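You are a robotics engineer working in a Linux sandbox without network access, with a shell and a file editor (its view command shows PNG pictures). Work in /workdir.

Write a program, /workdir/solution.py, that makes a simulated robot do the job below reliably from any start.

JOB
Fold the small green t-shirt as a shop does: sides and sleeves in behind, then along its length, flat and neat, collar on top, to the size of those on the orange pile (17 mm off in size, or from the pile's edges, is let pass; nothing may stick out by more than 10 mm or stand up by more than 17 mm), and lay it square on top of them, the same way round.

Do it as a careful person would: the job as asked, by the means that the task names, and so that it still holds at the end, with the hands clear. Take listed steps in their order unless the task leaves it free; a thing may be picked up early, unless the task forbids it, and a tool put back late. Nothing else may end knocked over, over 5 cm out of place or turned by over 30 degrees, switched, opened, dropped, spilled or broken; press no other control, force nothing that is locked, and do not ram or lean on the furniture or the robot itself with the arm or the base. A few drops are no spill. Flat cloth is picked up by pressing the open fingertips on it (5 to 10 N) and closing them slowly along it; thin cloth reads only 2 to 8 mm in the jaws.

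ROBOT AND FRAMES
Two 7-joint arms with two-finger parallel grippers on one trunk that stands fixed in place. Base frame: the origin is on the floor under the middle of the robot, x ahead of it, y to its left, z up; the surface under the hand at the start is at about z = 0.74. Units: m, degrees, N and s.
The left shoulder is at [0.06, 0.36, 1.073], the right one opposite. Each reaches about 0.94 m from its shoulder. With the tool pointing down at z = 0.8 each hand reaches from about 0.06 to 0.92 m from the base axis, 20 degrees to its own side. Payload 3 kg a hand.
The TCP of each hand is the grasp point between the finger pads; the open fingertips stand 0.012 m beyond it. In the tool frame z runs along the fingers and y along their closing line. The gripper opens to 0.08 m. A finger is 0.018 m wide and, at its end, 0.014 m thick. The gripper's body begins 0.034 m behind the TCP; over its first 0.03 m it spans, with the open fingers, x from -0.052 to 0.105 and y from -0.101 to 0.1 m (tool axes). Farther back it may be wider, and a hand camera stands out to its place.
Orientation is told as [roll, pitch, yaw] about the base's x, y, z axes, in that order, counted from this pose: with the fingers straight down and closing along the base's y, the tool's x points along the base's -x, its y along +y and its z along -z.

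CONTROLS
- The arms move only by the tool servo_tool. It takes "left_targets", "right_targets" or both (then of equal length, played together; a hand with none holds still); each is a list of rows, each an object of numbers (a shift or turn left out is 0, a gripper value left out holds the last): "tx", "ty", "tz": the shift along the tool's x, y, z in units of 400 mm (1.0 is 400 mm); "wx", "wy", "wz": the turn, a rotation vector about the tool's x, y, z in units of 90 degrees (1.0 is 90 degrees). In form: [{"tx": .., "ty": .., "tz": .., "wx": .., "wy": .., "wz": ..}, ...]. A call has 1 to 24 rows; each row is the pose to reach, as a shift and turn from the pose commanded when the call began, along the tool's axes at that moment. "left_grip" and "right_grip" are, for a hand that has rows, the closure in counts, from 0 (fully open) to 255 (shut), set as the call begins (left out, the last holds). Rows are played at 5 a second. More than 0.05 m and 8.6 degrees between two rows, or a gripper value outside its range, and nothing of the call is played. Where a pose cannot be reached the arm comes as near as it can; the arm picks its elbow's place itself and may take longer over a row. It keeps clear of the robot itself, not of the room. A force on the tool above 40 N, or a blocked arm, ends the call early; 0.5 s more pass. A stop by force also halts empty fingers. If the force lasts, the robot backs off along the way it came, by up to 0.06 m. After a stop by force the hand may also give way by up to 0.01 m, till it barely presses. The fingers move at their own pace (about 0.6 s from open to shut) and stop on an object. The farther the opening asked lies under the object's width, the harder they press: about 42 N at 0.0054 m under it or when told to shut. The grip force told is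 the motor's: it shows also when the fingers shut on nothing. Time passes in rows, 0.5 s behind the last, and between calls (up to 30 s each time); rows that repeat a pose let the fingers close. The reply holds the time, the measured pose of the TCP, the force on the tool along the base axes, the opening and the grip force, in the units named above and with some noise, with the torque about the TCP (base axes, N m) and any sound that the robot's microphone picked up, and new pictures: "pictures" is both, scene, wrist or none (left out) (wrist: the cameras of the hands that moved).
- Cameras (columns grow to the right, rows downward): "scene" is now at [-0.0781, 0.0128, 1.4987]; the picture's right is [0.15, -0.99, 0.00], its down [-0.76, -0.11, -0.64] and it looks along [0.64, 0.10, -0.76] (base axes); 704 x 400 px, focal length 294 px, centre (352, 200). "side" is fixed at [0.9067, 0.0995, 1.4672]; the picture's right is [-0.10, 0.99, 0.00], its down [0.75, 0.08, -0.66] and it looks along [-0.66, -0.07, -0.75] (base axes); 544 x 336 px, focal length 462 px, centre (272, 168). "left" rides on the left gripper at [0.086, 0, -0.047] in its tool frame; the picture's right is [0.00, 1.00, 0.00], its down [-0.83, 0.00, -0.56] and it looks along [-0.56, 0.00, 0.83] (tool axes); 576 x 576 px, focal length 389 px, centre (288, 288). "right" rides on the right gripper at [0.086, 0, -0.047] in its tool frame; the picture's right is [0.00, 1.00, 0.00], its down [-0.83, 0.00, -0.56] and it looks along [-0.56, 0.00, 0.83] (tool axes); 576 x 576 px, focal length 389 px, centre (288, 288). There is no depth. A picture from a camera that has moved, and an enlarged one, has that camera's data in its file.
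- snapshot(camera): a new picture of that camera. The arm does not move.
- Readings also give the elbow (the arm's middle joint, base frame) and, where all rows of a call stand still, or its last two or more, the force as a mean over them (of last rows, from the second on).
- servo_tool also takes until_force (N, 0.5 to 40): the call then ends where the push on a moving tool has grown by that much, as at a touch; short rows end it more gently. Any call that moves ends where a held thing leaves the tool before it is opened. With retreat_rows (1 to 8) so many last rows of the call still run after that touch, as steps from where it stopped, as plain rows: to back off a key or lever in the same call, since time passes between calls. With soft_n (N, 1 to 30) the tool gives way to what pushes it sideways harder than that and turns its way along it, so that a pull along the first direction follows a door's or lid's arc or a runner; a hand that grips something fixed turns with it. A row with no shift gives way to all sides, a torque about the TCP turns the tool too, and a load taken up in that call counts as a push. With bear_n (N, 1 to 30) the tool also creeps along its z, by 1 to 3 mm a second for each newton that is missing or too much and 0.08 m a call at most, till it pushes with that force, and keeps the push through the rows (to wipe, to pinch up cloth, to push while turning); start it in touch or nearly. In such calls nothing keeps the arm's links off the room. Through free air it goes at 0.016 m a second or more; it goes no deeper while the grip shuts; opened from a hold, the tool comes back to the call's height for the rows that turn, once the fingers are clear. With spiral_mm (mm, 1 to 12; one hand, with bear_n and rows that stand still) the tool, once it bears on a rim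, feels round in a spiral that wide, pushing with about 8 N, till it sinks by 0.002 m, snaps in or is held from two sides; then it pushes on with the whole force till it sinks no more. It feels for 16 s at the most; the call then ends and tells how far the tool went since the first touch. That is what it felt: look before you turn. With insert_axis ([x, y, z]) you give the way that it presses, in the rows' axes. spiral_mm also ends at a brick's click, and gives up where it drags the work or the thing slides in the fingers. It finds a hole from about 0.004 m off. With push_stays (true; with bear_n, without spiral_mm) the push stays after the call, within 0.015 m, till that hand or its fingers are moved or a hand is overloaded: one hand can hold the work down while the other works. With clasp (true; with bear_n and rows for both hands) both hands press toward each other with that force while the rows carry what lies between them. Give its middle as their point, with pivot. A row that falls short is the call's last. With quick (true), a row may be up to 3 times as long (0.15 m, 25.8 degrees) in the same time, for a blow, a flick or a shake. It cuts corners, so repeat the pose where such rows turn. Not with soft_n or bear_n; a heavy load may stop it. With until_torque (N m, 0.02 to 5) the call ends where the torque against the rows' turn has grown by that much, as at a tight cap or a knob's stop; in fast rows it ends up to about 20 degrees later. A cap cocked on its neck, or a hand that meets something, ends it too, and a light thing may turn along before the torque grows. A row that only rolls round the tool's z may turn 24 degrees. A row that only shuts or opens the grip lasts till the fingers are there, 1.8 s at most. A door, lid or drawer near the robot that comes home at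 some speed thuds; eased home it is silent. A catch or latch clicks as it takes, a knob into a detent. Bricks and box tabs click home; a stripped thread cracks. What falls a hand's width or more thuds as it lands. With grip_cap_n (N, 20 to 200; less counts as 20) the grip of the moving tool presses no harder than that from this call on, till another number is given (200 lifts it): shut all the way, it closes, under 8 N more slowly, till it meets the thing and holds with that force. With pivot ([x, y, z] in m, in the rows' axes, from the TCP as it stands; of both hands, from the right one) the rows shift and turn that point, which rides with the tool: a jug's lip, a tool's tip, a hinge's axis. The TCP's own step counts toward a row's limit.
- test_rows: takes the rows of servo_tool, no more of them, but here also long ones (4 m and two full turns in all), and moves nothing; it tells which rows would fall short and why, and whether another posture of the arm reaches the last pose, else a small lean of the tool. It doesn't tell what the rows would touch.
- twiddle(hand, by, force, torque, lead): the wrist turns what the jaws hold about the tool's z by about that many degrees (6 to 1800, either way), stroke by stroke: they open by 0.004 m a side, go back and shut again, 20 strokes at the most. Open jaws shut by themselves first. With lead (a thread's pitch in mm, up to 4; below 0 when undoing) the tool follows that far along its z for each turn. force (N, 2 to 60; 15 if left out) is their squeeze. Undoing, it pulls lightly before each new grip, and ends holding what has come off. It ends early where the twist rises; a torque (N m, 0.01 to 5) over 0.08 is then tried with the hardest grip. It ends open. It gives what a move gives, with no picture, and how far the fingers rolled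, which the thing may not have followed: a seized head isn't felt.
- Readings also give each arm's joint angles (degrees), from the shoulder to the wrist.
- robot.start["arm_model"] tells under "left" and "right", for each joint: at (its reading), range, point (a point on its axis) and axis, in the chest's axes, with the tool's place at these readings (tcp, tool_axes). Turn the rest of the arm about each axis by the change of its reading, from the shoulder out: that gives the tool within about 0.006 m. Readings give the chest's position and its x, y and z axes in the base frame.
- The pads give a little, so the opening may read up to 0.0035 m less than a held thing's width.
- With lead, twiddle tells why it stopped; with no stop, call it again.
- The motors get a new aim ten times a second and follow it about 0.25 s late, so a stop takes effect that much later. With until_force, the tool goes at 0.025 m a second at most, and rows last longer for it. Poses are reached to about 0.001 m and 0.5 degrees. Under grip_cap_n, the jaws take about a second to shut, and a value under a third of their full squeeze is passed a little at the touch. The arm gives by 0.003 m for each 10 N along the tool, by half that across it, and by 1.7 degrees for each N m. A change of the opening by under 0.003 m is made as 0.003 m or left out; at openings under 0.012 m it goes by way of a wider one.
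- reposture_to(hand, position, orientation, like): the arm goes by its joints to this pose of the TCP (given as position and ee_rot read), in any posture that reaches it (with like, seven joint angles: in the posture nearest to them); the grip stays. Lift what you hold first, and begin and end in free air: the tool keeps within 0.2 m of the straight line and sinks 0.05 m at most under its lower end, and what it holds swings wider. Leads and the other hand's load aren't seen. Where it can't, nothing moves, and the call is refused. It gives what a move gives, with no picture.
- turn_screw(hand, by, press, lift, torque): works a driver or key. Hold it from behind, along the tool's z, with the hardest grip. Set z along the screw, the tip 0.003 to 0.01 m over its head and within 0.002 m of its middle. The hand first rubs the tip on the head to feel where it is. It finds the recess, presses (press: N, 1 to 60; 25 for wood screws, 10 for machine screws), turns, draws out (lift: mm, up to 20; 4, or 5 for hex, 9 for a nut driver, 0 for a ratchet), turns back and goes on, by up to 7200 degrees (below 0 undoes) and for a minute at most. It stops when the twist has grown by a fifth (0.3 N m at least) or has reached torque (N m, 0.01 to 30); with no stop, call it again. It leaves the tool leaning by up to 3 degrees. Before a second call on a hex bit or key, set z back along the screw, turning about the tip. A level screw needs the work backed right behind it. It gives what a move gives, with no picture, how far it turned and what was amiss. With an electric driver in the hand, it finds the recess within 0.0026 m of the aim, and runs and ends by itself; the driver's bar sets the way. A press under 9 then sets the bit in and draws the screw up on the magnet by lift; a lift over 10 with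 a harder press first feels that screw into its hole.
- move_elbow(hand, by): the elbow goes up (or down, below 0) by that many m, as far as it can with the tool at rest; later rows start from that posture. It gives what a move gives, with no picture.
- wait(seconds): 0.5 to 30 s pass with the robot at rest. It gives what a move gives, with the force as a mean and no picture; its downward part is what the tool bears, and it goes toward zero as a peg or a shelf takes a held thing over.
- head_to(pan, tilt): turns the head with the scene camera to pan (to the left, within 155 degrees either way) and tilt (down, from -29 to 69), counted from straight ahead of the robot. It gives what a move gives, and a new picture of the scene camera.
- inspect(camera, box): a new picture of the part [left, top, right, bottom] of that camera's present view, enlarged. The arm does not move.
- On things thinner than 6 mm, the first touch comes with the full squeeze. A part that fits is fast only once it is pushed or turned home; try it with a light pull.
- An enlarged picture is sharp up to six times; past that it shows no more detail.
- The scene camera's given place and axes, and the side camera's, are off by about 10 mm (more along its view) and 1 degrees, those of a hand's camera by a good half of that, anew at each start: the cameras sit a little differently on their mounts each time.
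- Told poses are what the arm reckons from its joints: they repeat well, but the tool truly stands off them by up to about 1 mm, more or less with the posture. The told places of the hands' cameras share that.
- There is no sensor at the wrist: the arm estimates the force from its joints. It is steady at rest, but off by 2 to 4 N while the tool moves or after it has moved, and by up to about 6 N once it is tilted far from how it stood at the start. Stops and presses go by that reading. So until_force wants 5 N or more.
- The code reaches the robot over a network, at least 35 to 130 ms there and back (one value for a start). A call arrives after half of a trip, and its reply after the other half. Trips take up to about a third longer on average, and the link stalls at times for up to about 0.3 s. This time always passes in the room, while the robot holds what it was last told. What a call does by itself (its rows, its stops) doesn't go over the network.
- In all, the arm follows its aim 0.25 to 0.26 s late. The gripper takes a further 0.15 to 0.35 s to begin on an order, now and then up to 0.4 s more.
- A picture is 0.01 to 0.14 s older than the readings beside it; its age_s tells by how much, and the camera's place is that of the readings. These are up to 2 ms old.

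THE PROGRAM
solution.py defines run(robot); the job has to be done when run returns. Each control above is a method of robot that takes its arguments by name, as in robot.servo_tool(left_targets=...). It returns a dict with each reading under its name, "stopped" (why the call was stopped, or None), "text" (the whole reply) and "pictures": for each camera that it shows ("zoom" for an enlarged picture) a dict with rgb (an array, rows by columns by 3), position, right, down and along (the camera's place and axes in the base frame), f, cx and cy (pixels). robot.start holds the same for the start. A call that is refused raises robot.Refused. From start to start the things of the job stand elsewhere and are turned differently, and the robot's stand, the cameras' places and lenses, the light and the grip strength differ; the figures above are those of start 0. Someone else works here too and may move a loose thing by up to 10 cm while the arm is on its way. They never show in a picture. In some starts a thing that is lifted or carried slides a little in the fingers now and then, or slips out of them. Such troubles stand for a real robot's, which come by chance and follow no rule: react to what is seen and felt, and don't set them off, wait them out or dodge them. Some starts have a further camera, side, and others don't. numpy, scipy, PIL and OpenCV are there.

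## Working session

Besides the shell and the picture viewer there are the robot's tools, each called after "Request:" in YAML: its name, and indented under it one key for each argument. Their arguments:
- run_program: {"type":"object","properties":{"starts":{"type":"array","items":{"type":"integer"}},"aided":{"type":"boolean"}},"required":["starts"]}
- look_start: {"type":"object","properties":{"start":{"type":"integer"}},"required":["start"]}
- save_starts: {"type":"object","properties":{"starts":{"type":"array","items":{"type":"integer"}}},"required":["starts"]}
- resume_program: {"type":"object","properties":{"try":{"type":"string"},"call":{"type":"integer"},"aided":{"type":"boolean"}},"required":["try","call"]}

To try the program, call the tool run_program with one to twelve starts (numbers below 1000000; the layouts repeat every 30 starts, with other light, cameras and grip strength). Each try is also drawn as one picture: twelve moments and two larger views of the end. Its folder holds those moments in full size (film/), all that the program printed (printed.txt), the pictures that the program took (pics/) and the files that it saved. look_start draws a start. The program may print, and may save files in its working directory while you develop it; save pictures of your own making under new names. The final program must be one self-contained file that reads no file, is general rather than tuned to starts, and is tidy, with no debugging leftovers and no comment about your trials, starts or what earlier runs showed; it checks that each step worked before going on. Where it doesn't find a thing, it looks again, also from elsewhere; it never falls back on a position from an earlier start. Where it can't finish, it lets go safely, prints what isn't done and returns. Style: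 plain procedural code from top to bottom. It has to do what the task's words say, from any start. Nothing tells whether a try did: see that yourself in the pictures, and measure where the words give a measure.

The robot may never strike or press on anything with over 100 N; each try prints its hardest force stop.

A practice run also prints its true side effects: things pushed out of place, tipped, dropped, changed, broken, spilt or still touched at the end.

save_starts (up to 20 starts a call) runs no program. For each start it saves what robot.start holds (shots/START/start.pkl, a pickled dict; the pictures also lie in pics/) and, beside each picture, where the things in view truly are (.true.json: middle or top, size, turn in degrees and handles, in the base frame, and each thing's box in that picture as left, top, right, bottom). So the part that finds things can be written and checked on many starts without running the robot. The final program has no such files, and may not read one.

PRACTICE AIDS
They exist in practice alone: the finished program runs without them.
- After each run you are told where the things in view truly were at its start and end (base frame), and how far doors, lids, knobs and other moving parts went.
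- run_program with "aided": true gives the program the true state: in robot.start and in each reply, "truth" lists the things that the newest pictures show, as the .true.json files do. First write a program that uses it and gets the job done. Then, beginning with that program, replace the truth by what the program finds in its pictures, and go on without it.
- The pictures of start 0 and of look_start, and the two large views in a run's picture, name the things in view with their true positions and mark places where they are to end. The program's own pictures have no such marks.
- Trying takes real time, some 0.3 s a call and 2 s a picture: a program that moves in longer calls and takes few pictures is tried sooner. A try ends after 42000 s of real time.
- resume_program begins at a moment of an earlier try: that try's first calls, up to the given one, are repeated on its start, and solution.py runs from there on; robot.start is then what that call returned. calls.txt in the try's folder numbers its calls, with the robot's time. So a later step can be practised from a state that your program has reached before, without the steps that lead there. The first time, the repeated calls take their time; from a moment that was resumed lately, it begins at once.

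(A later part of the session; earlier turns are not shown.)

```bash
cd /workdir && cat src/p5*.py src/p6*.py
```

```text
# ---------------------------------------------------------------- taking hold of cloth and putting it down

def pinch_pose(hand, place, way, yaw_wanted, scoop=0.0, lean_wanted=0, floor=TABLE, sweep=(0, 0)):
    """The pose that pinches at a place, closing as nearly along a way as the arm's reach allows, and what that costs."""
    best, least = None, np.inf
    for twist in sorted(range(-90, 91, 15), key=abs):
        for yaw in heading(way) + twist + np.array([-450, -270, -90, 90, 270]):
            for lean in sorted(range(-32, 33, 4), key=abs):
                cost = abs(twist) + abs(lean - lean_wanted) + 0.1 * abs(yaw - yaw_wanted)
                if cost < least and -195 < yaw * SIDE[hand] < 45:
                    pose = make_pose(place, floor + 0.016, yaw, lean * toward(yaw) - scoop * toward(heading(way) + twist))
                    if all(reaches(hand, low) and reaches(hand, shifted(low, up=0.06)) and headroom(low) > 0.005
                           for low in (pose, shifted(pose, sweep))):
                        best, least = pose, cost
    return best, least


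def pinch(poses, opening, least_width, floor=TABLE):
    """Presses the open fingertips on the cloth and shuts them; each hand has to get least_width of it."""
    if any(pose is None for pose in poses.values()):
        raise Setback("the cloth lies out of reach")
    at_height = lambda z: {hand: make_pose(pose, z, pose[3], pose[4:]) for hand, pose in poses.items()}
    holding = [hand for hand in HANDS if hand not in poses and holds(hand)]
    if holding:
        move(at_height(floor + 0.14), step=0.08, turn=18, opening=opening, quick=True)
        move(at_height(floor + 0.07))
    else:
        travel(at_height(floor + 0.07), opening)
    move(at_height(TABLE + 0.02), step=0.01, until_force=10)
    stay(poses, hold=2, bear_n=7)
    stay(poses, opening=0, bear_n=7)
    if not all(holds(hand) for hand in poses):
        stay(poses, hold=3, bear_n=7)
    widths = [world["reading"][hand + "_grip_width"] for hand in poses]
    trace("pinch", widths)
    if min(widths) < least_width:
        stay(poses, opening=opening)
        move({hand: shifted(pose_of(hand), up=0.07) for hand in poses})
        raise Missed("the fingers caught too little cloth")


def holds(hand):
    return 0.001 < world["reading"][hand + "_grip_width"] < 0.015


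def carry(paths, step=0.045, **options):
    move({hand: [leaned(hand, pose) for pose in path] for hand, path in paths.items()}, step=step, **options)
    if not all(holds(hand) for hand in paths):
        raise Setback("the cloth slipped out of the fingers")


def let_go(hands, wipe, opening=0.02):
    """Opens the fingers a little and wipes them off the cloth, as far as there is room, which leaves the pinched spot flat."""
    stay(hands, opening=opening)
    for part in (1.0, 0.5, 0.0):
        paths = {hand: [leaned(hand, shifted(pose_of(hand), part * np.array(wipe), up)) for up in (0, 0.06)] for hand in hands}
        if all(headroom(path[0]) > 0.004 for path in paths.values()):
            break
    try:
        move(paths, step=0.03)
    except FellShort:
        park()


def splay(span):
    """How far hands that work this close together lean their wrists apart."""
    return np.clip(200 * (0.2 - span), 0, 16)


def pinch_pair(spots, opening, least_width, scoop=0.0):
    """Pinches two spots, each a place and a closing way, with the hands side by side."""
    spots = sorted(spots, key=lambda spot: -spot[0][1])
    line = spots[0][0] - spots[1][0]
    pinch({hand: pinch_pose(hand, *spot, heading(line) - 90 - 90 * SIDE[hand], scoop, splay(np.linalg.norm(line)))[0]
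           for hand, spot in zip(HANDS, spots)}, opening, least_width)
    return pair_grasp()


def pair_grasp():
    """How the two hands hold the cloth: their middle, span, the way they face and their yaws counted from that."""
    left, right = pose_of("left"), pose_of("right")
    facing = heading(left - right) - 90
    return {"middle": (left + right)[:2] / 2, "span": np.linalg.norm((left - right)[:2]), "facing": facing,
            "left": left[3] - facing, "right": right[3] - facing}


def carry_pair(grasp, waypoints, **options):
    """Carries with both hands through waypoints, each the hands' middle, their height and the way they face."""
    paths = {hand: [] for hand in HANDS}
    for middle, z, facing in waypoints:
        for hand in HANDS:
            outward = SIDE[hand] * toward(facing + 90)
            paths[hand].append(make_pose(middle + grasp["span"] / 2 * outward, z, facing + grasp[hand], -splay(grasp["span"]) * outward))
    carry(paths, **options)


def pull_taut(grasp, waypoint, most):
    """Moves the hands apart till the cloth between them pulls, and gives the grasp as it then is."""
    carry_pair(dict(grasp, span=grasp["span"] + most), [waypoint], step=0.005, until_force=5)
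    taut = pair_grasp()
    trace("span", grasp["span"], taut["span"])
    return dict(grasp, middle=taut["middle"], facing=taut["facing"], span=grasp["span"] + 0.9 * (taut["span"] - grasp["span"]) - 0.003)


def laying_path(end, way, length, drag, floor, facing, last=0.019):
    """Waypoints that bring hanging cloth down along a way so that it lies straight, with the hands at end."""
    return [(end - back * way, floor + up, facing) for back, up in (
        (length + drag, length + 0.04), (length + drag - 0.01, length - 0.02), (0.095, last + 0.04), (0.035, last + 0.006), (0, last))]


def put_down_and_clear():
    """Lowers whatever is still held onto the table, lets it go and raises the hands."""
    holding = [hand for hand in HANDS if holds(hand)]
    try:
        if holding and max(pose_of(hand)[2] for hand in holding) > TABLE + 0.06:
            shift = work_middle() - np.mean([pose_of(hand)[:2] for hand in holding], axis=0)
            move({hand: [leaned(hand, make_pose(pose_of(hand)[:2] + shift, z, pose_of(hand)[3]))
                         for z in (max(pose_of(hand)[2], TABLE + 0.15), TABLE + 0.07)] for hand in holding})
    except Setback as setback:
        print(f"While putting the shirt down: {setback}.")
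    for clearing in (lambda: stay(HANDS, opening=0.04), park):
        try:
            clearing()
        except Setback as setback:
            print(f"While clearing the hands: {setback}.")


# ---------------------------------------------------------------- spreading the shirt out

def nearest_hem(y):
    return 0.37 + y / 3


def work_line():
    """Where the spread shirt's hem is to lie: near the robot, with the sleeves clear of the pile."""
    y = max(0.05, pile_corners(world["pile"])[:, 1].max() + 0.275)
    return np.array([max(nearest_hem(y), table_edge(y) + 0.02), y])


def work_middle():
    return work_line() + [0.17, 0]


def lift_to(grasp, waypoint):
    place, z, _ = waypoint
    carry_pair(grasp, [(grasp["middle"], max(TABLE + 0.1, pose_of("left")[2]), grasp["facing"]),
                       ((grasp["middle"] + place) / 2, z + 0.03, 0), (place, z + 0.01, 0), waypoint], hold=2)


def lay_toward_robot(grasp, length, drag, farthest, wipe, stretch=0.0):
    """Lifts what both hands hold till it hangs and lays it out towards the robot."""
    end, way = work_line() + [0.03, 0], np.array([-1.0, 0])
    path = laying_path(end, way, min(length, farthest - end[0]), drag, TABLE, 0)
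    if stretch:
        above = (work_middle(), TABLE + length + 0.03, 0)
        lift_to(grasp, above)
        grasp = pull_taut(grasp, above, stretch)
    lift_to(grasp, (path[0][0], TABLE + length + 0.03, 0))
    carry_pair(grasp, [(path[0][0], TABLE + length - 0.01, 0)] + path[1:])
    let_go(HANDS, wipe * way)


def farthest_hem():
    """How far out a hem may lie for both hands to pinch its corners with upright fingers."""
    return 0.06 + np.sqrt(0.765 ** 2 - (0.21 + work_line()[1]) ** 2)


def shake_out(shirt, choice):
    """Hangs the shirt from one tip, takes its lowest end with the other hand and lays it down stretched between them."""
    spokes = shirt["points"] - shirt["middle"]
    length = np.linalg.norm(spokes, axis=1)
    tips = np.flatnonzero(length == np.max([np.roll(length, k) for k in range(-20, 21)], axis=0))
    tips = sorted(tips, key=lambda tip: 0.3 * spokes[tip, 1] - length[tip])
    poses = [pinch_pose("right", shirt["points"][tip] - 0.014 * unit(spokes[tip]), unit(spokes[tip]), 0)[0] for tip in tips
             if shirt["points"][tip, 0] > table_edge(shirt["points"][tip, 1]) + 0.02]
    poses = [pose for pose in poses if pose is not None]
    if not poses:
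        return take_to_middle(shirt)
    hold_by_tip_and_tail(poses[choice % len(poses)])


def take_to_middle(shirt):
    """Lifts the shirt by its nearest spot that lies well on the table or on the pile, and puts it down at the work place."""
    depth = cv2.distanceTransform(shirt["mask"].astype(np.uint8), cv2.DIST_L2, 5) * CELL
    spots = MAP_ORIGIN + np.argwhere(depth > min(0.03, 0.8 * depth.max())) * CELL
    outside = outside_pile(spots)
    awkward = ((outside > -0.04) & (outside < 0.05)) | (spots[:, 0] < table_edge(spots[:, 1]) + 0.03)
    best = (np.linalg.norm(spots - work_middle(), axis=1) + awkward).argmin()
    hand, floor = "left" if spots[best, 1] > -0.12 else "right", TABLE + PILE_HEIGHT * (outside[best] < 0)
    pinch({hand: pinch_pose(hand, spots[best], toward(90), 0, floor=floor)[0]}, 0.04, 0.001, floor)
    yaw = pose_of(hand)[3]
    carry({hand: [shifted(pose_of(hand), up=0.33)] + [make_pose(work_middle(), TABLE + up, yaw) for up in (0.4, 0.07)]})
    let_go([hand], (0, 0), 0.05)


def hold_by_tip_and_tail(tip):
    pinch({"right": tip}, 0.04, 0.001)
    x, y = work_line() + [0.12, 0]
    y = min(y + 0.12, np.sqrt(0.8 ** 2 - (x - 0.06) ** 2) - 0.36)
    carry({"right": [shifted(pose_of("right"), up=0.1)] + [make_pose((x, y + aside), TABLE + up, 0) for aside, up in (
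        (-0.15, 0.3), (0, 0.53), (-0.03, 0.40), (-0.37, 0.21))]})
    move({"left": viewpoint("left", (x, y - 0.06), 0.36)}, step=0.08, turn=18, quick=True)
    tail = shirt_in(photograph("left"), TABLE + 0.008)
    if not tail:
        raise Setback("the hanging end of the shirt is not to be seen")
    end = tail["points"][tail["points"][:, 1].argmax()]
    way = unit(end - tail["points"][np.linalg.norm(tail["points"] - end, axis=1) < 0.05].mean(axis=0))
    trace("tail", end, way)
    pinch({"left": pinch_pose("left", end - 0.012 * way, way, 0)[0]}, 0.04, 0.001)
    grasp = dict(pair_grasp(), span=0.36)
    grasp["right"] = 0.0
    carry_pair(grasp, [(work_middle(), TABLE + 0.36, 0)])
    lay_toward_robot(pull_taut(grasp, (work_middle(), TABLE + 0.36, 0), 0.18), 0.31, 0.05, farthest_hem() + 0.07, 0.02)


def hold_by_shoulders(shirt, frame):
    """Hangs the shirt from above its side seams and trails its hem over the table, which lays the hem flat."""
    spots = []
    for side in (1, -1):
        way = unit(0.5 * side * frame["u"] - frame["v"])
        place = on_shirt(frame, 0.148 * side, 0.066)
        spots.append((place + (edge_from(shirt, place, way) - 0.014) * way, way))
    grasp = pinch_pair(spots, 0.04, 0.0019)
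    grasp["span"] += 0.008
    y = work_line()[1]
    end = np.array([max(nearest_hem(y) - 0.035, table_edge(y) - 0.06), y])
    path = [(end + [back, 0], TABLE + up, 0) for back, up in ((0.46, 0.385), (0.37, 0.335), (0.07, 0.06), (0, 0.025))]
    back = table_edge(y) + 0.06 - end[0]
    if back > 0:
        path += [(end + [back / 2, 0], TABLE + 0.03 + back / 3, 0), (end + [back, 0], TABLE + 0.035, 0)]
    lift_to(grasp, path[0])
    carry_pair(grasp, path[1:])
    let_go(HANDS, (-0.015, 0))


def hem_corner(shirt, frame, side, half_width=HALF_WIDTH):
    """The seen corner of the hem on one side."""
    inside = on_shirt(frame, side * (half_width - 0.022), LENGTH - 0.022)
    return inside + sum(way * edge_from(shirt, inside, way) for way in (side * frame["u"], frame["v"]))


def hold_by_hem(shirt, frame):
    """Hangs the shirt from the corners of its hem and lays it out with the hem towards the robot."""
    spots = [(hem_corner(shirt, frame, side) - 0.015 * side * frame["u"] - 0.014 * frame["v"], frame["v"]) for side in (1, -1)]
    lay_toward_robot(pinch_pair(spots, 0.04, 0.0017, scoop=3), 0.40, 0.045, 0.9, 0.04, stretch=0.03)


def side_paths(places, trails, outward):
    """For each hand its pinch on a side of the shirt and its way after it. The hand at the hem leans back, to pass under the other arm."""
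    plans = []
    for hands in (HANDS, HANDS[::-1]):
        for far_yaw in (0, -180 * SIDE[hands[0]]):
            paths, cost = {}, abs(far_yaw) / 20
            for hand, place, trail, yaw, lean in zip(hands, places, trails, (far_yaw, 0), (0, 20)):
                pose, strain = pinch_pose(hand, place, outward, yaw, lean_wanted=lean)
                if pose is not None:
                    paths[hand] = [pose] + [leaned(hand, make_pose(*step, pose[3], pose[4:])) for step in trail]
                    cost += strain + 0.7 * np.linalg.norm((paths[hand][-1] - pose)[4:]) + 200 * (headroom(paths[hand][-1]) < 0.004)
            if len(paths) == 2:
                plans.append((cost, paths))
    plans = [paths for _, paths in sorted(plans, key=lambda plan: plan[0])]
    if not plans:
        raise Setback("a side of the shirt lies out of reach")
    approach = lambda hand, pose: [leaned(hand, shifted(pose, (0, 0.12 * SIDE[hand]), 0.13)), shifted(pose, up=0.06)]
    return next((paths for paths in plans if all_in_reach({hand: approach(hand, path[0]) + path for hand, path in paths.items()})), plans[0])


def carry_side(places, trails, outward):
    """Pinches a side of the shirt at two places, takes them along their trails and lets go."""
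    paths = side_paths(places, trails, outward)
    pinch({hand: path[0] for hand, path in paths.items()}, 0.04, 0.0015)
    carry({hand: path[1:] for hand, path in paths.items()}, step=0.035)
    let_go(HANDS, -0.035 * outward)


def turn_over(shirt, frame):
    """Lifts the flat shirt by its right side and lays it down towards the left, as one turns a page."""
    left = frame["u"]
    places = [on_shirt(frame, -0.14, max(0.11, frame["collar"][0] - 0.73)), hem_corner(shirt, frame, -1) + 0.016 * (left - frame["v"])]
    trails = [[(place, TABLE + 0.1), (place, TABLE + 0.42)]
              + [step[:2] for step in laying_path(place + 0.31 * left, left, 0.31, 0.02, TABLE, 0)] for place in places]
    carry_side(places, trails, -left)


def sleeve_reach(shirt, frame, side):
    return np.max(side * (shirt["points"] - frame["collar"]) @ frame["u"])


def brush_sleeve(frame, side, clearance):
    """Holds the shirt down with one hand and strokes a sleeve outward with the other, so high that only raised cloth is met."""
    hand = "left" if side > 0 else "right"
    other, way = OTHER[hand], side * frame["u"] + frame["v"] / 3
    holder = pinch_pose(other, on_shirt(frame, -0.09 * side, 0.17), frame["v"], 90 * side)[0]
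    for length in (0.14, 0.12, 0.1):
        stroke = pinch_pose(hand, on_shirt(frame, 0.255 * side, 0.157) - length * way, left_of(way), -90 * side, sweep=length * way)[0]
        if stroke is not None:
            break
    if holder is None or stroke is None:
        raise Missed("a sleeve lies out of reach")
    travel({hand: shifted(stroke, up=0.06), other: shifted(holder, up=0.06)}, 0.03)
    move({other: shifted(holder, up=0.004)}, step=0.01, until_force=10)
    stay([other], hold=2, bear_n=7, push_stays=True)
    stroke[2] = TOUCH + clearance + 0.0001 * np.linalg.norm(stroke[4:])
    move({hand: [stroke, shifted(stroke, length * way)]}, step=0.015)
    move({name: shifted(pose_of(name), up=0.06) for name in HANDS}, step=0.03)


def spread_out():
    """Works the shirt open till it lies flat and face down with its hem towards the robot."""
    last, shakes, brushed = None, 0, []
    for _ in range(20):
        shirt = find_shirt(work_middle() + [0.04, 0])
        body, hem, top = read_outline(shirt)
        body["u"] = body["u"] * np.sign(body["u"][1])
        straight = body["v"][0] < -0.95 and np.linalg.norm(on_shirt(body, 0, LENGTH) - work_line()) < 0.06
        flat = straight and body["score"] > (0.75 if shirt["front_up"] else 0.88)
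        short = [side for side in (1, -1) if sleeve_reach(shirt, body, side) < 0.23 and brushed.count(side) < 2]
        trace("look", last, body["score"], hem["score"], top["score"], shirt["front_up"], shirt["area"], [sleeve_reach(shirt, body, side) for side in (1, -1)])
        try:
            if flat and shirt["front_up"]:
                last = "side"
                turn_over(shirt, body)
            elif flat and short:
                last, brushed = "brush", brushed + short[:1]
                brush_sleeve(body, short[0], 0.007 if brushed.count(short[0]) == 1 else 0.0045)
            elif flat:
                return
            elif hem["score"] > (0.72 if last == "shoulders" and hem["v"][0] > 0.9 else 0.8) and (last != "hem" or body["score"] > 0.7):
                last, brushed = "hem", []
                hold_by_hem(shirt, hem)
            elif top["score"] > 0.75 and last != "shoulders":
                last = "shoulders"
                hold_by_shoulders(shirt, top)
            else:
                last, shakes = "ends", shakes + 1
                shake_out(shirt, (shakes - 1) // 2)
        except Setback as setback:
            print(f"Spreading the shirt: {setback}.")
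            last = None if isinstance(setback, Missed) else last
            put_down_and_clear()
    raise Setback("the shirt would not lie flat")
```

```bash
cd /workdir && cat src/p7*.py src/p8*.py src/p9*.py
```

```text
# ---------------------------------------------------------------- folding

def insist(amount, fault, kind=0):
    """Gives up this attempt if a fault, of a kind as in FAULTS, is greater than is allowed now."""
    if amount > world["allowed"][kind]:
        raise Setback(f"the shirt {fault} by {1000 * amount:.0f} mm")


def arc(start, end, end_z, height):
    """Places and heights on the arc that turns cloth over from start to end."""
    return [(start + (end - start) * (1 - np.cos(angle)) / 2, TOUCH + 0.005 + (end_z - TOUCH - 0.005) * angle / np.pi + height * np.sin(angle))
            for angle in np.linspace(0, np.pi, 9)[1:]]


def read_face_down(folded_side=0):
    """The spread shirt's outline and its axes, with u towards the robot's left."""
    shirt = find_shirt(work_line() + [0.21, 0])
    u, v = shirt_model()[0].T
    frame = fit_outline(shirt, 1.0 * ((np.abs(u) < 0.135) | (v > 0.2)) * (u * folded_side < 0.07))
    if frame["score"] < 0.6 or frame["v"][0] > -0.85:
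        raise Setback("the shirt no longer lies straight")
    return shirt, dict(frame, u=frame["u"] * np.sign(frame["u"][1]))


def fold_side(side, other_done):
    """Takes the sleeve's end and the hem's corner of one side (+1 is the left) and folds that side onto the back."""
    shirt, frame = read_face_down(-side * other_done)
    outward, width = side * frame["u"], world["pile"]["size"][1] - WIDTH_GAIN
    across, along = (shirt["points"] - frame["collar"]) @ outward, (shirt["points"] - frame["collar"]) @ frame["v"]
    sleeve = (along > 0.095) & (along < 0.15) & (across > 0.12)
    if not sleeve.any():
        raise Setback("a sleeve is not where it was expected")
    sleeve_v = np.clip(along[sleeve][across[sleeve].argmax()] + 0.012, 0.115, 0.14)
    sleeve_u = np.median(across[sleeve & (np.abs(along - sleeve_v) < 0.008)]) - 0.014
    corner = hem_corner(shirt, frame, side) - frame["collar"]
    takes = [(sleeve_u, sleeve_v, width, SLEEVE_ALLOWANCE[other_done], TOUCH + 0.016 + 0.004 * other_done),
             (corner @ outward - 0.014, corner @ frame["v"] - 0.018, width - TAPER, HEM_ALLOWANCE, TOUCH + 0.011)]
    places, trails = [], []
    for u, v, wanted, allowance, z in takes:
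        line = wanted / 2
        if other_done:
            line = wanted - edge_from(shirt, on_shirt(frame, 0, min(v, LENGTH - 0.04)), -outward, reach=0.15)
        places.append(on_shirt(frame, side * u, v))
        end = on_shirt(frame, side * (2 * line - u + allowance), v)
        trails.append(arc(places[-1], end, z, 0.42 * np.linalg.norm(end - places[-1])))
        trace("fold", side, u, v, line)
    carry_side(places, trails, outward)


def side_line(patch, start, way, outward, distances):
    """A straight line through the outline beside a run of places: a point on it and its way."""
    places = [start + distance * way for distance in distances]
    edge = np.array([place + outward * edge_from(patch, place, outward, reach=0.16) for place in places])
    line = cv2.fitLine(edge.astype(np.float32), cv2.DIST_L2, 0, 0.01, 0.01).ravel().astype(float)
    return line[2:], line[:2] * np.sign(line[:2] @ way)


def read_strip():
    """Measures the shirt with both sides folded in: its outline, its axes and its width at the hem."""
    strip = find_shirt(work_line() + [0.21, 0], TABLE + 0.008)
    down = np.linalg.eigh(np.cov(np.argwhere(strip["mask"]).T))[1][:, 1]
    down *= -np.sign(down[0])
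    aside = -left_of(down)
    along = (strip["points"] - strip["middle"]) @ down
    collar = strip["middle"] + along.min() * down
    edges = np.array([[edge_from(strip, collar + v * down, side * aside, reach=0.16) for side in (1, -1)] for v in (0.07, 0.13, 0.22, 0.3, 0.39)])
    widths = edges.sum(axis=1)
    trace("strip", widths, np.ptp(along), down)
    insist(abs(widths[:3].max() + WIDTH_GAIN - world["pile"]["size"][1]) - 0.003, "is off the pile's width with its sides folded in")
    return strip, {"collar": collar, "u": aside, "v": down}, widths[-1]


def fold_length():
    """Takes the hem's two corners and lays them on the shoulders."""
    strip, frame, hem_width = read_strip()
    corners = [hem_corner(strip, frame, side, hem_width / 2) for side in (1, -1)]
    middle = np.mean(corners, axis=0)
    spots = [(corner + unit(middle - corner) * min(0.014, np.linalg.norm(middle - corner) - 0.056) - 0.016 * frame["v"], frame["v"])
             for corner in corners]
    grasp = pinch_pair(spots, 0.052, 0.002, scoop=8)
    hem = (grasp["middle"] - frame["collar"]) @ frame["v"]
    farthest = 0.06 + np.sqrt(0.85 ** 2 - (0.29 + frame["collar"][1]) ** 2)
    pull = max(0.012, frame["collar"][0] - farthest) * frame["v"]
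    end = on_shirt(frame, 0, 2 * world["pile"]["size"][0] - hem + LENGTH_ALLOWANCE) + pull
    facing = heading(-frame["v"])
    path = [(grasp["middle"] + pull, TOUCH + 0.02, facing)] + [(*step, facing) for step in arc(grasp["middle"] + pull, end, TOUCH + 0.026, 0.14)[1:]]
    carry_pair(grasp, path, step=0.04)
    let_go(HANDS, -0.035 * frame["v"])
    return frame["collar"] + pull + 0.11 * frame["v"], -frame["v"]


def read_packet(guess, way, floor=TABLE):
    """Measures the folded shirt whose collar points about that way: middle, way, size and the two corners of its fold."""
    patch = find_shirt(guess, floor + 0.012, 0.44)
    box = cv2.boxPoints(cv2.minAreaRect((patch["points"] * 1000).astype(np.float32))) / 1000
    way = max((unit(box[k] - box[k - 1]) for k in range(4)), key=lambda side: side @ way)
    aside = left_of(way)
    fold, fold_way = side_line(patch, patch["middle"], aside, -way, np.arange(-0.06, 0.061, 0.015))
    sides = [side_line(patch, fold, way, side * aside, np.arange(0.025, 0.11, 0.015)) for side in (1, -1)]
    corners = [fold + fold_way * ((place - fold) @ left_of(run)) / (fold_way @ left_of(run)) for place, run in sides]
    size = np.ptp(patch["points"] @ np.array([way, aside]).T, axis=0)
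    trace("packet", box.mean(axis=0), heading(way), size, corners)
    return dict(patch, middle=box.mean(axis=0), way=way, size=size, corners=corners)


def turn_packet(packet):
    """Presses the open fingers on the packet and slides it round till its collar points the other way from the pile's."""
    turn = wrap(180 * (world["pile"]["way"][0] > 0) - heading(packet["way"]), -90)
    y = max(work_line()[1], 0.11)
    goal = np.array([max(0.5, table_edge(y) + 0.135), y])
    if abs(turn) < 20:
        return packet
    start = make_pose(packet["middle"] - 0.01 * packet["way"], TABLE + 0.08, heading(packet["way"]))
    travel({"left": start})
    move({"left": shifted(start, up=-0.055)}, step=0.01, until_force=8)
    stay(["left"], hold=3, bear_n=6)
    move({"left": make_pose(goal, pose_of("left")[2], start[3] + 1.04 * turn)}, turn=7, bear_n=6)
    move({"left": shifted(pose_of("left"), up=0.08)}, step=0.03)
    return read_packet(goal, toward(heading(packet["way"]) + turn))


# ---------------------------------------------------------------- the pile

def in_pile_axes(pile, places):
    return (places - pile["middle"]) @ np.array([pile["way"], left_of(pile["way"])]).T


def outside_pile(places):
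    return (np.abs(in_pile_axes(world["pile"], places)) - world["pile"]["size"] / 2).max(axis=1)


def pile_corners(pile):
    return pile["middle"] + np.array([[1, 1], [1, -1], [-1, -1], [-1, 1]]) * pile["size"] / 2 @ np.array([pile["way"], left_of(pile["way"])])


def pile_in(picture, covered):
    """The pile's middle, size (length, width) and the way its collar points: the collar's end has the sloping corners."""
    colours = colour_map(picture, TABLE + PILE_HEIGHT - 0.006)
    patch = biggest_patch(colours["orange"] | covered * (colours["green"] | colours["yellow"]), colours["seen"])
    if not patch or not 0.02 < patch["area"] < 0.075:
        return None
    box = cv2.boxPoints(cv2.minAreaRect((patch["points"] * 1000).astype(np.float32))) / 1000
    middle, way = box.mean(axis=0), unit(max(box[1] - box[0], box[2] - box[1], key=np.linalg.norm))
    bare = np.linalg.norm(box[:, None] - patch["points"], axis=2).min(axis=1)
    if (world["pile"]["way"] if world["pile"] else (bare - bare.mean()) @ box) @ way < 0:
        way = -way
    size = np.ptp(box @ np.array([way, left_of(way)]).T, axis=0) + 2 * PILE_RIM
    trace("pile", middle, heading(way), size, bare, patch["whole"])
    return {"middle": middle, "way": way, "size": world["pile"]["size"] if world["pile"] else size, "whole": patch["whole"]}


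def find_pile(covered=False):
    guess = world["pile"]["middle"] if world["pile"] else (0.62, -0.33)
    world["pile"] = search("orange pile", lambda picture: pile_in(picture, covered), guess, 0.5)
    return world["pile"]


def pushed(pile, side, slant, turn, length):
    """Where a push on one side (its inward way in degrees from the collar's) takes the pile, step by step."""
    steps, middle = [pile], pile["middle"]
    for part in np.arange(0.5, 6) / 6:
        middle = middle + length / 6 * toward(heading(pile["way"]) + side + slant + part * turn)
        steps.append(dict(pile, middle=middle, way=toward(heading(pile["way"]) + (part + 1 / 12) * turn)))
    return steps


def pushing_pose(hand, pile, side, gap=0.0):
    inward = toward(heading(pile["way"]) + side)
    half = pile["size"][int(side % 180 != 0)] / 2
    return make_pose(pile["middle"] - (half + 0.012 + gap) * inward, TOUCH + 0.005,
                     wrap(heading(inward) + 180, -25 * SIDE[hand]), 30 * inward)


def can_push(hand, steps, side):
    path = [pushing_pose(hand, steps[0], side, 0.025)] + [pushing_pose(hand, step, side) for step in steps]
    return np.ptp([pose[3] for pose in path]) < 90 and all(reaches(hand, pose, WRIST_FAR + 0.02) for pose in path)


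def plan_push(pile, cost, undoable):
    """The hand, the side and the steps of the push that lowers the cost most; if undoable, one that can be pushed back."""
    plans = [(side, pushed(pile, side, slant, bend * length, length), 0.05 * length + 0.0002 * abs(slant) + 0.00002 * abs(bend) + 0.02 * (side % 180 == 0))
             for side in (90, -90, 0, 180) for slant in (-15, 0, 15)
             for bend in np.arange(-150, 151, 30) for length in np.arange(0.02, 0.36, 0.015)]
    for side, steps, _ in sorted(plans, key=lambda plan: cost(plan[1][-1]) + plan[2]):
        if cost(steps[-1]) > cost(pile) - 0.005:
            continue
        on_table = all((corners[:, 0] > table_edge(corners[:, 1]) + 0.005).all() for corners in map(pile_corners, steps))
        hands = [hand for hand in HANDS[::-1] if on_table and can_push(hand, steps, side)]
        if hands and (not undoable or all(any(can_push(hand, [step], side + 180) for hand in HANDS) for step in steps[3:])):
            return hands[0], side, steps
    return None


def push(hand, side, steps, covered):
    """Sets the open fingers beside the pile, unless a last look shows that it has been moved, and pushes."""
    start = pushing_pose(hand, steps[0], side, 0.025)
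    travel({hand: leaned(hand, shifted(start, up=0.22))})
    again = pile_in(photograph(hand), covered)
    if again and again["whole"] and np.linalg.norm(again["middle"] - steps[0]["middle"]) > 0.025:
        return
    move({hand: shifted(start, up=0.08)})
    if not move({hand: start}, step=0.01, until_force=10)["stopped"]:
        world.update(touched=True, pile=None)
        try:
            move({hand: [pushing_pose(hand, step, side) for step in steps]}, step=0.012, turn=3)
        except Setback as setback:
            print(f"While sliding the pile: {setback}.")
        world["pile"] = min(steps, key=lambda step: np.linalg.norm((pushing_pose(hand, step, side) - pose_of(hand))[:2]))
    back = shifted(pose_of(hand), -0.03 * unit(pose_of(hand)[4:]))
    move({hand: [back, shifted(back, up=0.1)]}, step=0.02)


def slide_pile(cost, good_enough, covered, undoable):
    """Pushes the pile along the table till its cost is small enough."""
    for pushes in range(7):
        expected = world["pile"]
        pile = find_pile(covered)
        if not world["touched"] and np.linalg.norm(pile["middle"] - expected["middle"]) > 0.025:
            world["home"] = pile
        plan = cost(pile) > good_enough and pushes < 6 and plan_push(pile, cost, undoable)
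        if not plan:
            return cost(pile)
        trace("push", *plan[:2], plan[2][-1]["middle"], heading(plan[2][-1]["way"]), cost(plan[2][-1]))
        push(*plan, covered)


def fetching_cost(pile, packet):
    """How far the pile lies out of the left hand's reach, or too close to the packet."""
    corners = pile_corners(pile)
    far_left = np.linalg.norm(corners[0 if pile["way"][0] > 0 else 2] - SHOULDER["left"][:2])
    return max(0, far_left - 0.84) + 2 * max(0, corners[:, 1].max() + 0.07 - packet["points"][:, 1].min())


def distance_from_home(pile):
    home = world["home"]
    return np.linalg.norm(pile["middle"] - home["middle"]) + 0.0015 * abs(wrap(heading(pile["way"]) - heading(home["way"])))


def fetch_pile(packet):
    if slide_pile(lambda pile: fetching_cost(pile, packet), 0.025, False, True) > 0.05:
        raise Setback("the pile would not slide into both hands' reach")


def return_pile(covered):
    if slide_pile(distance_from_home, 0.025, covered, False) > 0.05:
        raise Setback("the pile would not slide back to its place")


def lay_on_pile(packet, pile):
    """Takes the face-down packet by the corners of its fold and lays it on the pile, which turns it front up."""
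    middle = np.mean(packet["corners"], axis=0)
    spots = [(corner + 0.015 * unit(middle - corner) + 0.014 * packet["way"], -packet["way"]) for corner in packet["corners"]]
    grasp = pinch_pair(spots, 0.045, 0.004)
    world["touched"] = True
    top, length = TABLE + PILE_HEIGHT, pile["size"][0]
    facing = wrap(heading(pile["way"]) * 2) / 2
    end = pile["middle"] - ((packet["size"][0] + LENGTH_GAIN) / 2 - RELEASE_INSET) * pile["way"]
    path = laying_path(end, -pile["way"], length - 0.02, 0.005, top, facing, last=0.03)
    carry_pair(grasp, [(grasp["middle"] + 0.03 * packet["way"], TABLE + 0.12, grasp["facing"]),
                       (grasp["middle"] + 0.1 * packet["way"], top + length + 0.03, grasp["facing"])], step=0.035)
    grasp["span"] += 0.004
    carry_pair(grasp, [(path[0][0], top + length + 0.03, facing)], step=0.035, hold=4)
    carry_pair(grasp, path[1:], step=0.025)
    let_go(HANDS, -0.04 * pile["way"], 0.03)


# ---------------------------------------------------------------- checking the laid shirt

def misfit(shirt, pile):
    """How far a folded shirt is off the pile's size or edges."""
    points = in_pile_axes(pile, shirt["points"])
    ends = np.array([-points.min(axis=0), points.max(axis=0)]) - pile["size"] / 2
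    trace("ends", ends.T, ends.sum(axis=0))
    return max(np.abs(ends).max(), np.abs(ends.sum(axis=0)).max())


def sticking_out(shirt):
    """How far lower layers show at the sides: the front's edge draws a dark groove on them."""
    depths, picture = np.arange(0.001, 0.03, 0.0005), shirt["picture"]
    normals = gaussian_filter1d(shirt["normals"], 4, axis=0, mode="wrap")
    pixels = to_pixels(picture, shirt["points"][:, None] - depths[:, None] * normals[:, None], shirt["z"])
    grey = map_coordinates(np.log(picture["rgb"].sum(axis=2) + 10.0), [pixels[..., 1], pixels[..., 0]], order=1)
    grey = gaussian_filter1d(gaussian_filter1d(grey, 1.5, axis=0, mode="wrap"), 1.5, axis=1)
    groove = grey_closing(grey, (1, 15), mode="nearest") - grey
    at_side = np.abs(normals @ left_of(shirt["way"])) > 0.85
    return median_filter(depths[groove.argmax(axis=1)] * (groove.max(axis=1) > 0.125) * at_side, 5, mode="wrap").max()


def standing_up(shirt):
    """How far the highest spot rises over the rest of the top, from matching the weave in two pictures taken side by side."""
    pictures = [look_down("right", shirt["middle"] + [0, aside], PILE_HEIGHT + 0.32) for aside in (0.05, -0.05)]
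    along, across = np.meshgrid(np.arange(-0.08, 0.09, CELL), np.arange(-0.07, 0.07, CELL))
    places = shirt["middle"] + along[..., None] * shirt["way"] + across[..., None] * left_of(shirt["way"])
    greys = [np.log(picture["rgb"].sum(axis=2, dtype=np.float32) + 20) for picture in pictures]
    weaves = [blur(grey, 0.8) - blur(grey, 5) for grey in greys]
    heights, likeness = TABLE + PILE_HEIGHT + np.arange(0.005, 0.07, 0.0005), []
    for z in heights:
        one, two = (cv2.remap(weave, to_pixels(picture, places, z).astype(np.float32), None, cv2.INTER_LINEAR)
                    for weave, picture in zip(weaves, pictures))
        likeness.append(blur(one * two, 7) / np.sqrt(blur(one * one, 7) * blur(two * two, 7) + 1e-12))
    best = np.max(likeness, axis=0)
    top = heights[np.argmax(likeness, axis=0)][best >= min(0.5, np.percentile(best, 70))]
    trace("top", np.percentile(top, 98.5) - TABLE - PILE_HEIGHT, np.median(top) - TABLE - PILE_HEIGHT, (best > 0.5).mean())
    return np.percentile(top, 98.5) - np.median(top)


def faults_on(pile):
    """Looks at the shirt on the pile and gives the size of each of the FAULTS."""
    shirt = read_packet(pile["middle"], pile["way"], TABLE + PILE_HEIGHT)
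    trace("beside", shirt["orange_beside"])
    if not shirt["front_up"] or shirt["orange_beside"] > 0.003:
        raise Setback("the shirt does not cover the pile front up")
    faults = [misfit(shirt, pile), sticking_out(shirt), standing_up(shirt)]
    trace("laid", faults)
    return faults


# ---------------------------------------------------------------- the job

def persist(step, *arguments):
    """Does a step, and does it again from a new look where the fingers missed the cloth."""
    for _ in range(2):
        try:
            return step(*arguments)
        except Missed as missed:
            print(f"Trying again: {missed}.")
    return step(*arguments)


def clear_the_pile():
    """Takes the shirt away if it lies on the pile, and brings the pile to its place."""
    for _ in range(3):
        shirt = find_shirt(work_middle())
        if outside_pile(MAP_ORIGIN + np.argwhere(shirt["mask"]) * CELL).min() > 0:
            return return_pile(covered=False)
        take_to_middle(shirt)
    raise Setback("the shirt would not come off the pile")


def fold_and_lay():
    """One attempt, from however the shirt lies; gives the faults that it has on the pile."""
    spread_out()
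    persist(fold_side, 1, False)
    persist(fold_side, -1, True)
    packet = read_packet(*persist(fold_length))
    insist(np.abs(packet["size"] + [LENGTH_GAIN, WIDTH_GAIN / 2] - world["pile"]["size"]).max(), "is folded off the pile's size")
    packet = turn_packet(packet)
    fetch_pile(packet)
    persist(lambda: lay_on_pile(read_packet(packet["middle"], packet["way"]), world["pile"]))
    faults = faults_on(world["pile"])
    for kind, amount in enumerate(faults):
        insist(amount, FAULTS[kind], kind)
    return faults


def run(robot):
    world.update(robot=robot, reading=robot.start, pile=None, touched=False, yaw=dict.fromkeys(HANDS, 0.0),
                 mount={hand: np.zeros(6) for hand in HANDS})
    try:
        find_table_edge()
        for hand in HANDS:
            calibrate(hand)
        world["home"] = find_pile()
    except Setback as setback:
        print(f"Not done: {setback}.")
        return put_down_and_clear()

    faults = None
    for attempt, allowed in enumerate([*np.linspace(AIMS, LIMITS, ATTEMPTS - 1), np.full(3, np.inf)]):
        world["allowed"] = allowed
        try:
            if attempt:
                persist(clear_the_pile)
            faults = fold_and_lay()
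            break
        except Setback as setback:
            print(f"This attempt is given up: {setback}.")
            put_down_and_clear()

    try:
        if faults is None:
            print("Not done: the shirt is not folded and on the pile.")
            clear_the_pile()
        else:
            for fault, amount, limit in zip(FAULTS, faults, LIMITS):
                if amount > limit:
                    print(f"Not done well: the shirt {fault} by {1000 * amount:.0f} mm.")
            return_pile(covered=True)
    except Setback as setback:
        print(f"Not done: {setback}.")
    put_down_and_clear()
```

```bash
cd /workdir && cat dev/tail.py dev/x6.py build.sh; cat tools/att.py; ls; ls tries | tail -30
```

```text
# ================= development wrapper =================
import time as _time, pickle as _pickle, os as _os, builtins as _b, traceback as _tb
_D={'n':0,'t0':_time.time()}
def _fmt(a):
    if isinstance(a,(float,np.floating)): return '%.4g'%a if abs(a)>=1 else ('%.4f'%a).rstrip('0')
    if isinstance(a,(list,tuple,np.ndarray)): return '['+','.join(_fmt(x) for x in a)+']'
    return str(a)
def _log(*a):
    with open('log.txt','a') as f: _b.print(*[_fmt(x) for x in a],file=f)
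def trace(*a): _log('#',_D['n'],*a)
def print(*a): _log('# PRINT',_D['n'],*a)
def startno(): return int(_os.getcwd().split('start')[-1].split('_')[0])
class _Proxy:
    def __init__(s,r): s.r=r; s.start=r.start; s.Refused=r.Refused
    def __getattr__(s,name):
        def call(**kw):
            if name=='servo_tool' and _D.get('watch') and any(holds(h) for h in HANDS): kw.setdefault('pictures',_D['watch'])
            r=getattr(s.r,name)(**kw); _D['n']+=1
            import sys; f=sys._getframe(1); who=[]
            while f and len(who)<5: who.append(f.f_code.co_name); f=f.f_back
            q=r if 'left_position' in r else world['reading']
            _log('[%d]'%_D['n'],'t=%s w=%.0f'%(q['time'],_time.time()-_D['t0']),'<'.join(w for w in who if w not in('move','call','<lambda>')),*([f"{h[0]}:{_fmt(q[h+'_position'])}{_fmt(np.round(q[h+'_ee_rot']))} F{_fmt(np.round(q[h+'_ft_force']))} w{q[h+'_grip_width']}" for h in HANDS] if name!='snapshot' else []),'STOP '+str(r['stopped'])[:100] if r.get('stopped') else '')
            for ln in r['text'].split('\n'):
                if not ln.startswith(('time:','left_','right_','chest','head pan','taken')) and 'allow a turn' not in ln and ln.strip(): _log('    TXT',ln[:250])
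            if 'left_joint angles' in r: _log('    q',np.round(r['left_joint angles']),np.round(r['right_joint angles']))
            for t in r.get('truth') or []:
                if 'green' in t['name']: _log('    T green',t['own_corners'],'neck',t['neck'],'top',t['top_z'],'corners',np.array(t['corners'])[:,:2])
                elif 'orange' in t['name'] and name=='snapshot': _log('    T orange',t['centre'],t['yaw']+90)
            if r.get('pictures'):
                out={k:(v if k!='pictures' else {c:{a:(b if a!='rgb' else cv2.imencode('.jpg',b[...,::-1],[1,97])[1]) for a,b in p.items()} for c,p in v.items()}) for k,v in r.items()}
                out['world']={k:v for k,v in world.items() if k!='robot'}; out['who']=who
                _pickle.dump(out,open('r%03d.pkl'%_D['n'],'wb'))
            return r
        return call
def resume_from(robot,path,n):
    world.update(_pickle.load(open('/workdir/runs/%s/r%03d.pkl'%(path,n),'rb'))['world'],robot=robot); _D['n']=n
    world['reading']=robot.wait(seconds=0.5)
_run=run
def run(robot):
    try: (experiment if 'experiment' in globals() else _run)(_Proxy(robot))
    except Exception: _log('# EXC',_tb.format_exc())
    _log('# END')
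ATTEMPTS_DEV=3
_fo,_fl=faults_on,fold_and_lay
def faults_on(pile):
    f=_fo(pile)
    if not _D.get('patted'):
        _D['patted']=1; way=pile['way']; side=left_of(way)
        for k,(a,b) in enumerate(((0.045,-0.045),(0.045,0),(0.045,0.045))):
            q=pinch_pose('right',pile['middle']+a*way+b*side,way,0,floor=TABLE+PILE_HEIGHT)[0]
            if q is None: continue
            if k==0: travel({'right':shifted(q,up=0.07)},0.03)
            else: move({'right':shifted(q,up=0.055)})
            move({'right':shifted(q,up=0.012)},step=0.01,until_force=10); stay(['right'],hold=4,bear_n=14)
            move({'right':shifted(q,up=0.055)})
        trace('patted'); f=_fo(pile)
    return f
def fold_and_lay():
    _D['att']=_D.get('att',0)+1; trace('attempt',_D['att'])
    if _D['att']>=ATTEMPTS_DEV: world['allowed']=np.full(3,np.inf)
    if _D['att']>ATTEMPTS_DEV: raise Setback('dev limit')
    return _fl()
#!/bin/bash
cd /workdir; cat src/p[1-9]_*.py dev/tail.py "$@" > solution.py; python -m pyflakes solution.py 2>/dev/null | head; python -c "import ast;ast.parse(open('solution.py').read())"; date
# att.py pat: one line per attempt
import sys,glob,re
mm=lambda s:re.sub(r'-?0\.\d*',lambda m:str(round(float(m.group())*1000)),s)
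short={'None':'-','ends':'e','shoulders':'s','hem':'h','brush':'b','side':'t'}
for d in sorted(sum([glob.glob('/workdir/runs/'+q) for q in sys.argv[1].split(',')],[])):
    out=d[-3:]+':'; top=''
    for l in open(d+'/log.txt'):
        if 'T green' in l: top=l.split('top ')[1].split()[0]
        if 'STOP' in l and 'pinch' not in l and 'pull_taut' not in l and 'turn_packet' not in l and 'until' not in l and 'grown' not in l: out+=' {STOP %s %s}'%(l.split()[0],l.split()[3][:40])
        if not l.startswith('#'): continue
        w=l.split()
        if w[1]=='PRINT': out+=' <%s %s>'%(w[2],' '.join(w[3:]).replace('Spreading the shirt:','S:').replace('This attempt is given up:','GIVEUP').replace('the shirt ','').replace('the fingers caught too little cloth','miss'))
        elif w[1]=='EXC': out+=' EXC'
        elif len(w)<3: pass
        elif w[2]=='attempt': out+='\n   A%s@%s '%(w[3],w[1])
        elif w[2]=='look': out+=short.get(w[3],w[3])+('F' if w[7]=='True' else '')
        elif w[2]=='strip': out+=' strip'+mm(w[3])
        elif w[2]=='packet': out+=' p'+mm(w[5])
        elif w[2]=='ends': out+=' ends'+mm(w[3])
        elif w[2]=='laid': out+=' LAID@%s'%w[1]+mm(w[3])+(' z%d'%round(float(top)*1000-782) if top else '')
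        elif w[2]=='patted': out+=' PAT'
        elif w[2]=='push': out+=' >'
    print(out)
build.sh
dev
pics
runs
shots
solution.py
src
src_020
src_024
src_025
start0
tools
viewls: cannot access 'tries': No such file or directory
```

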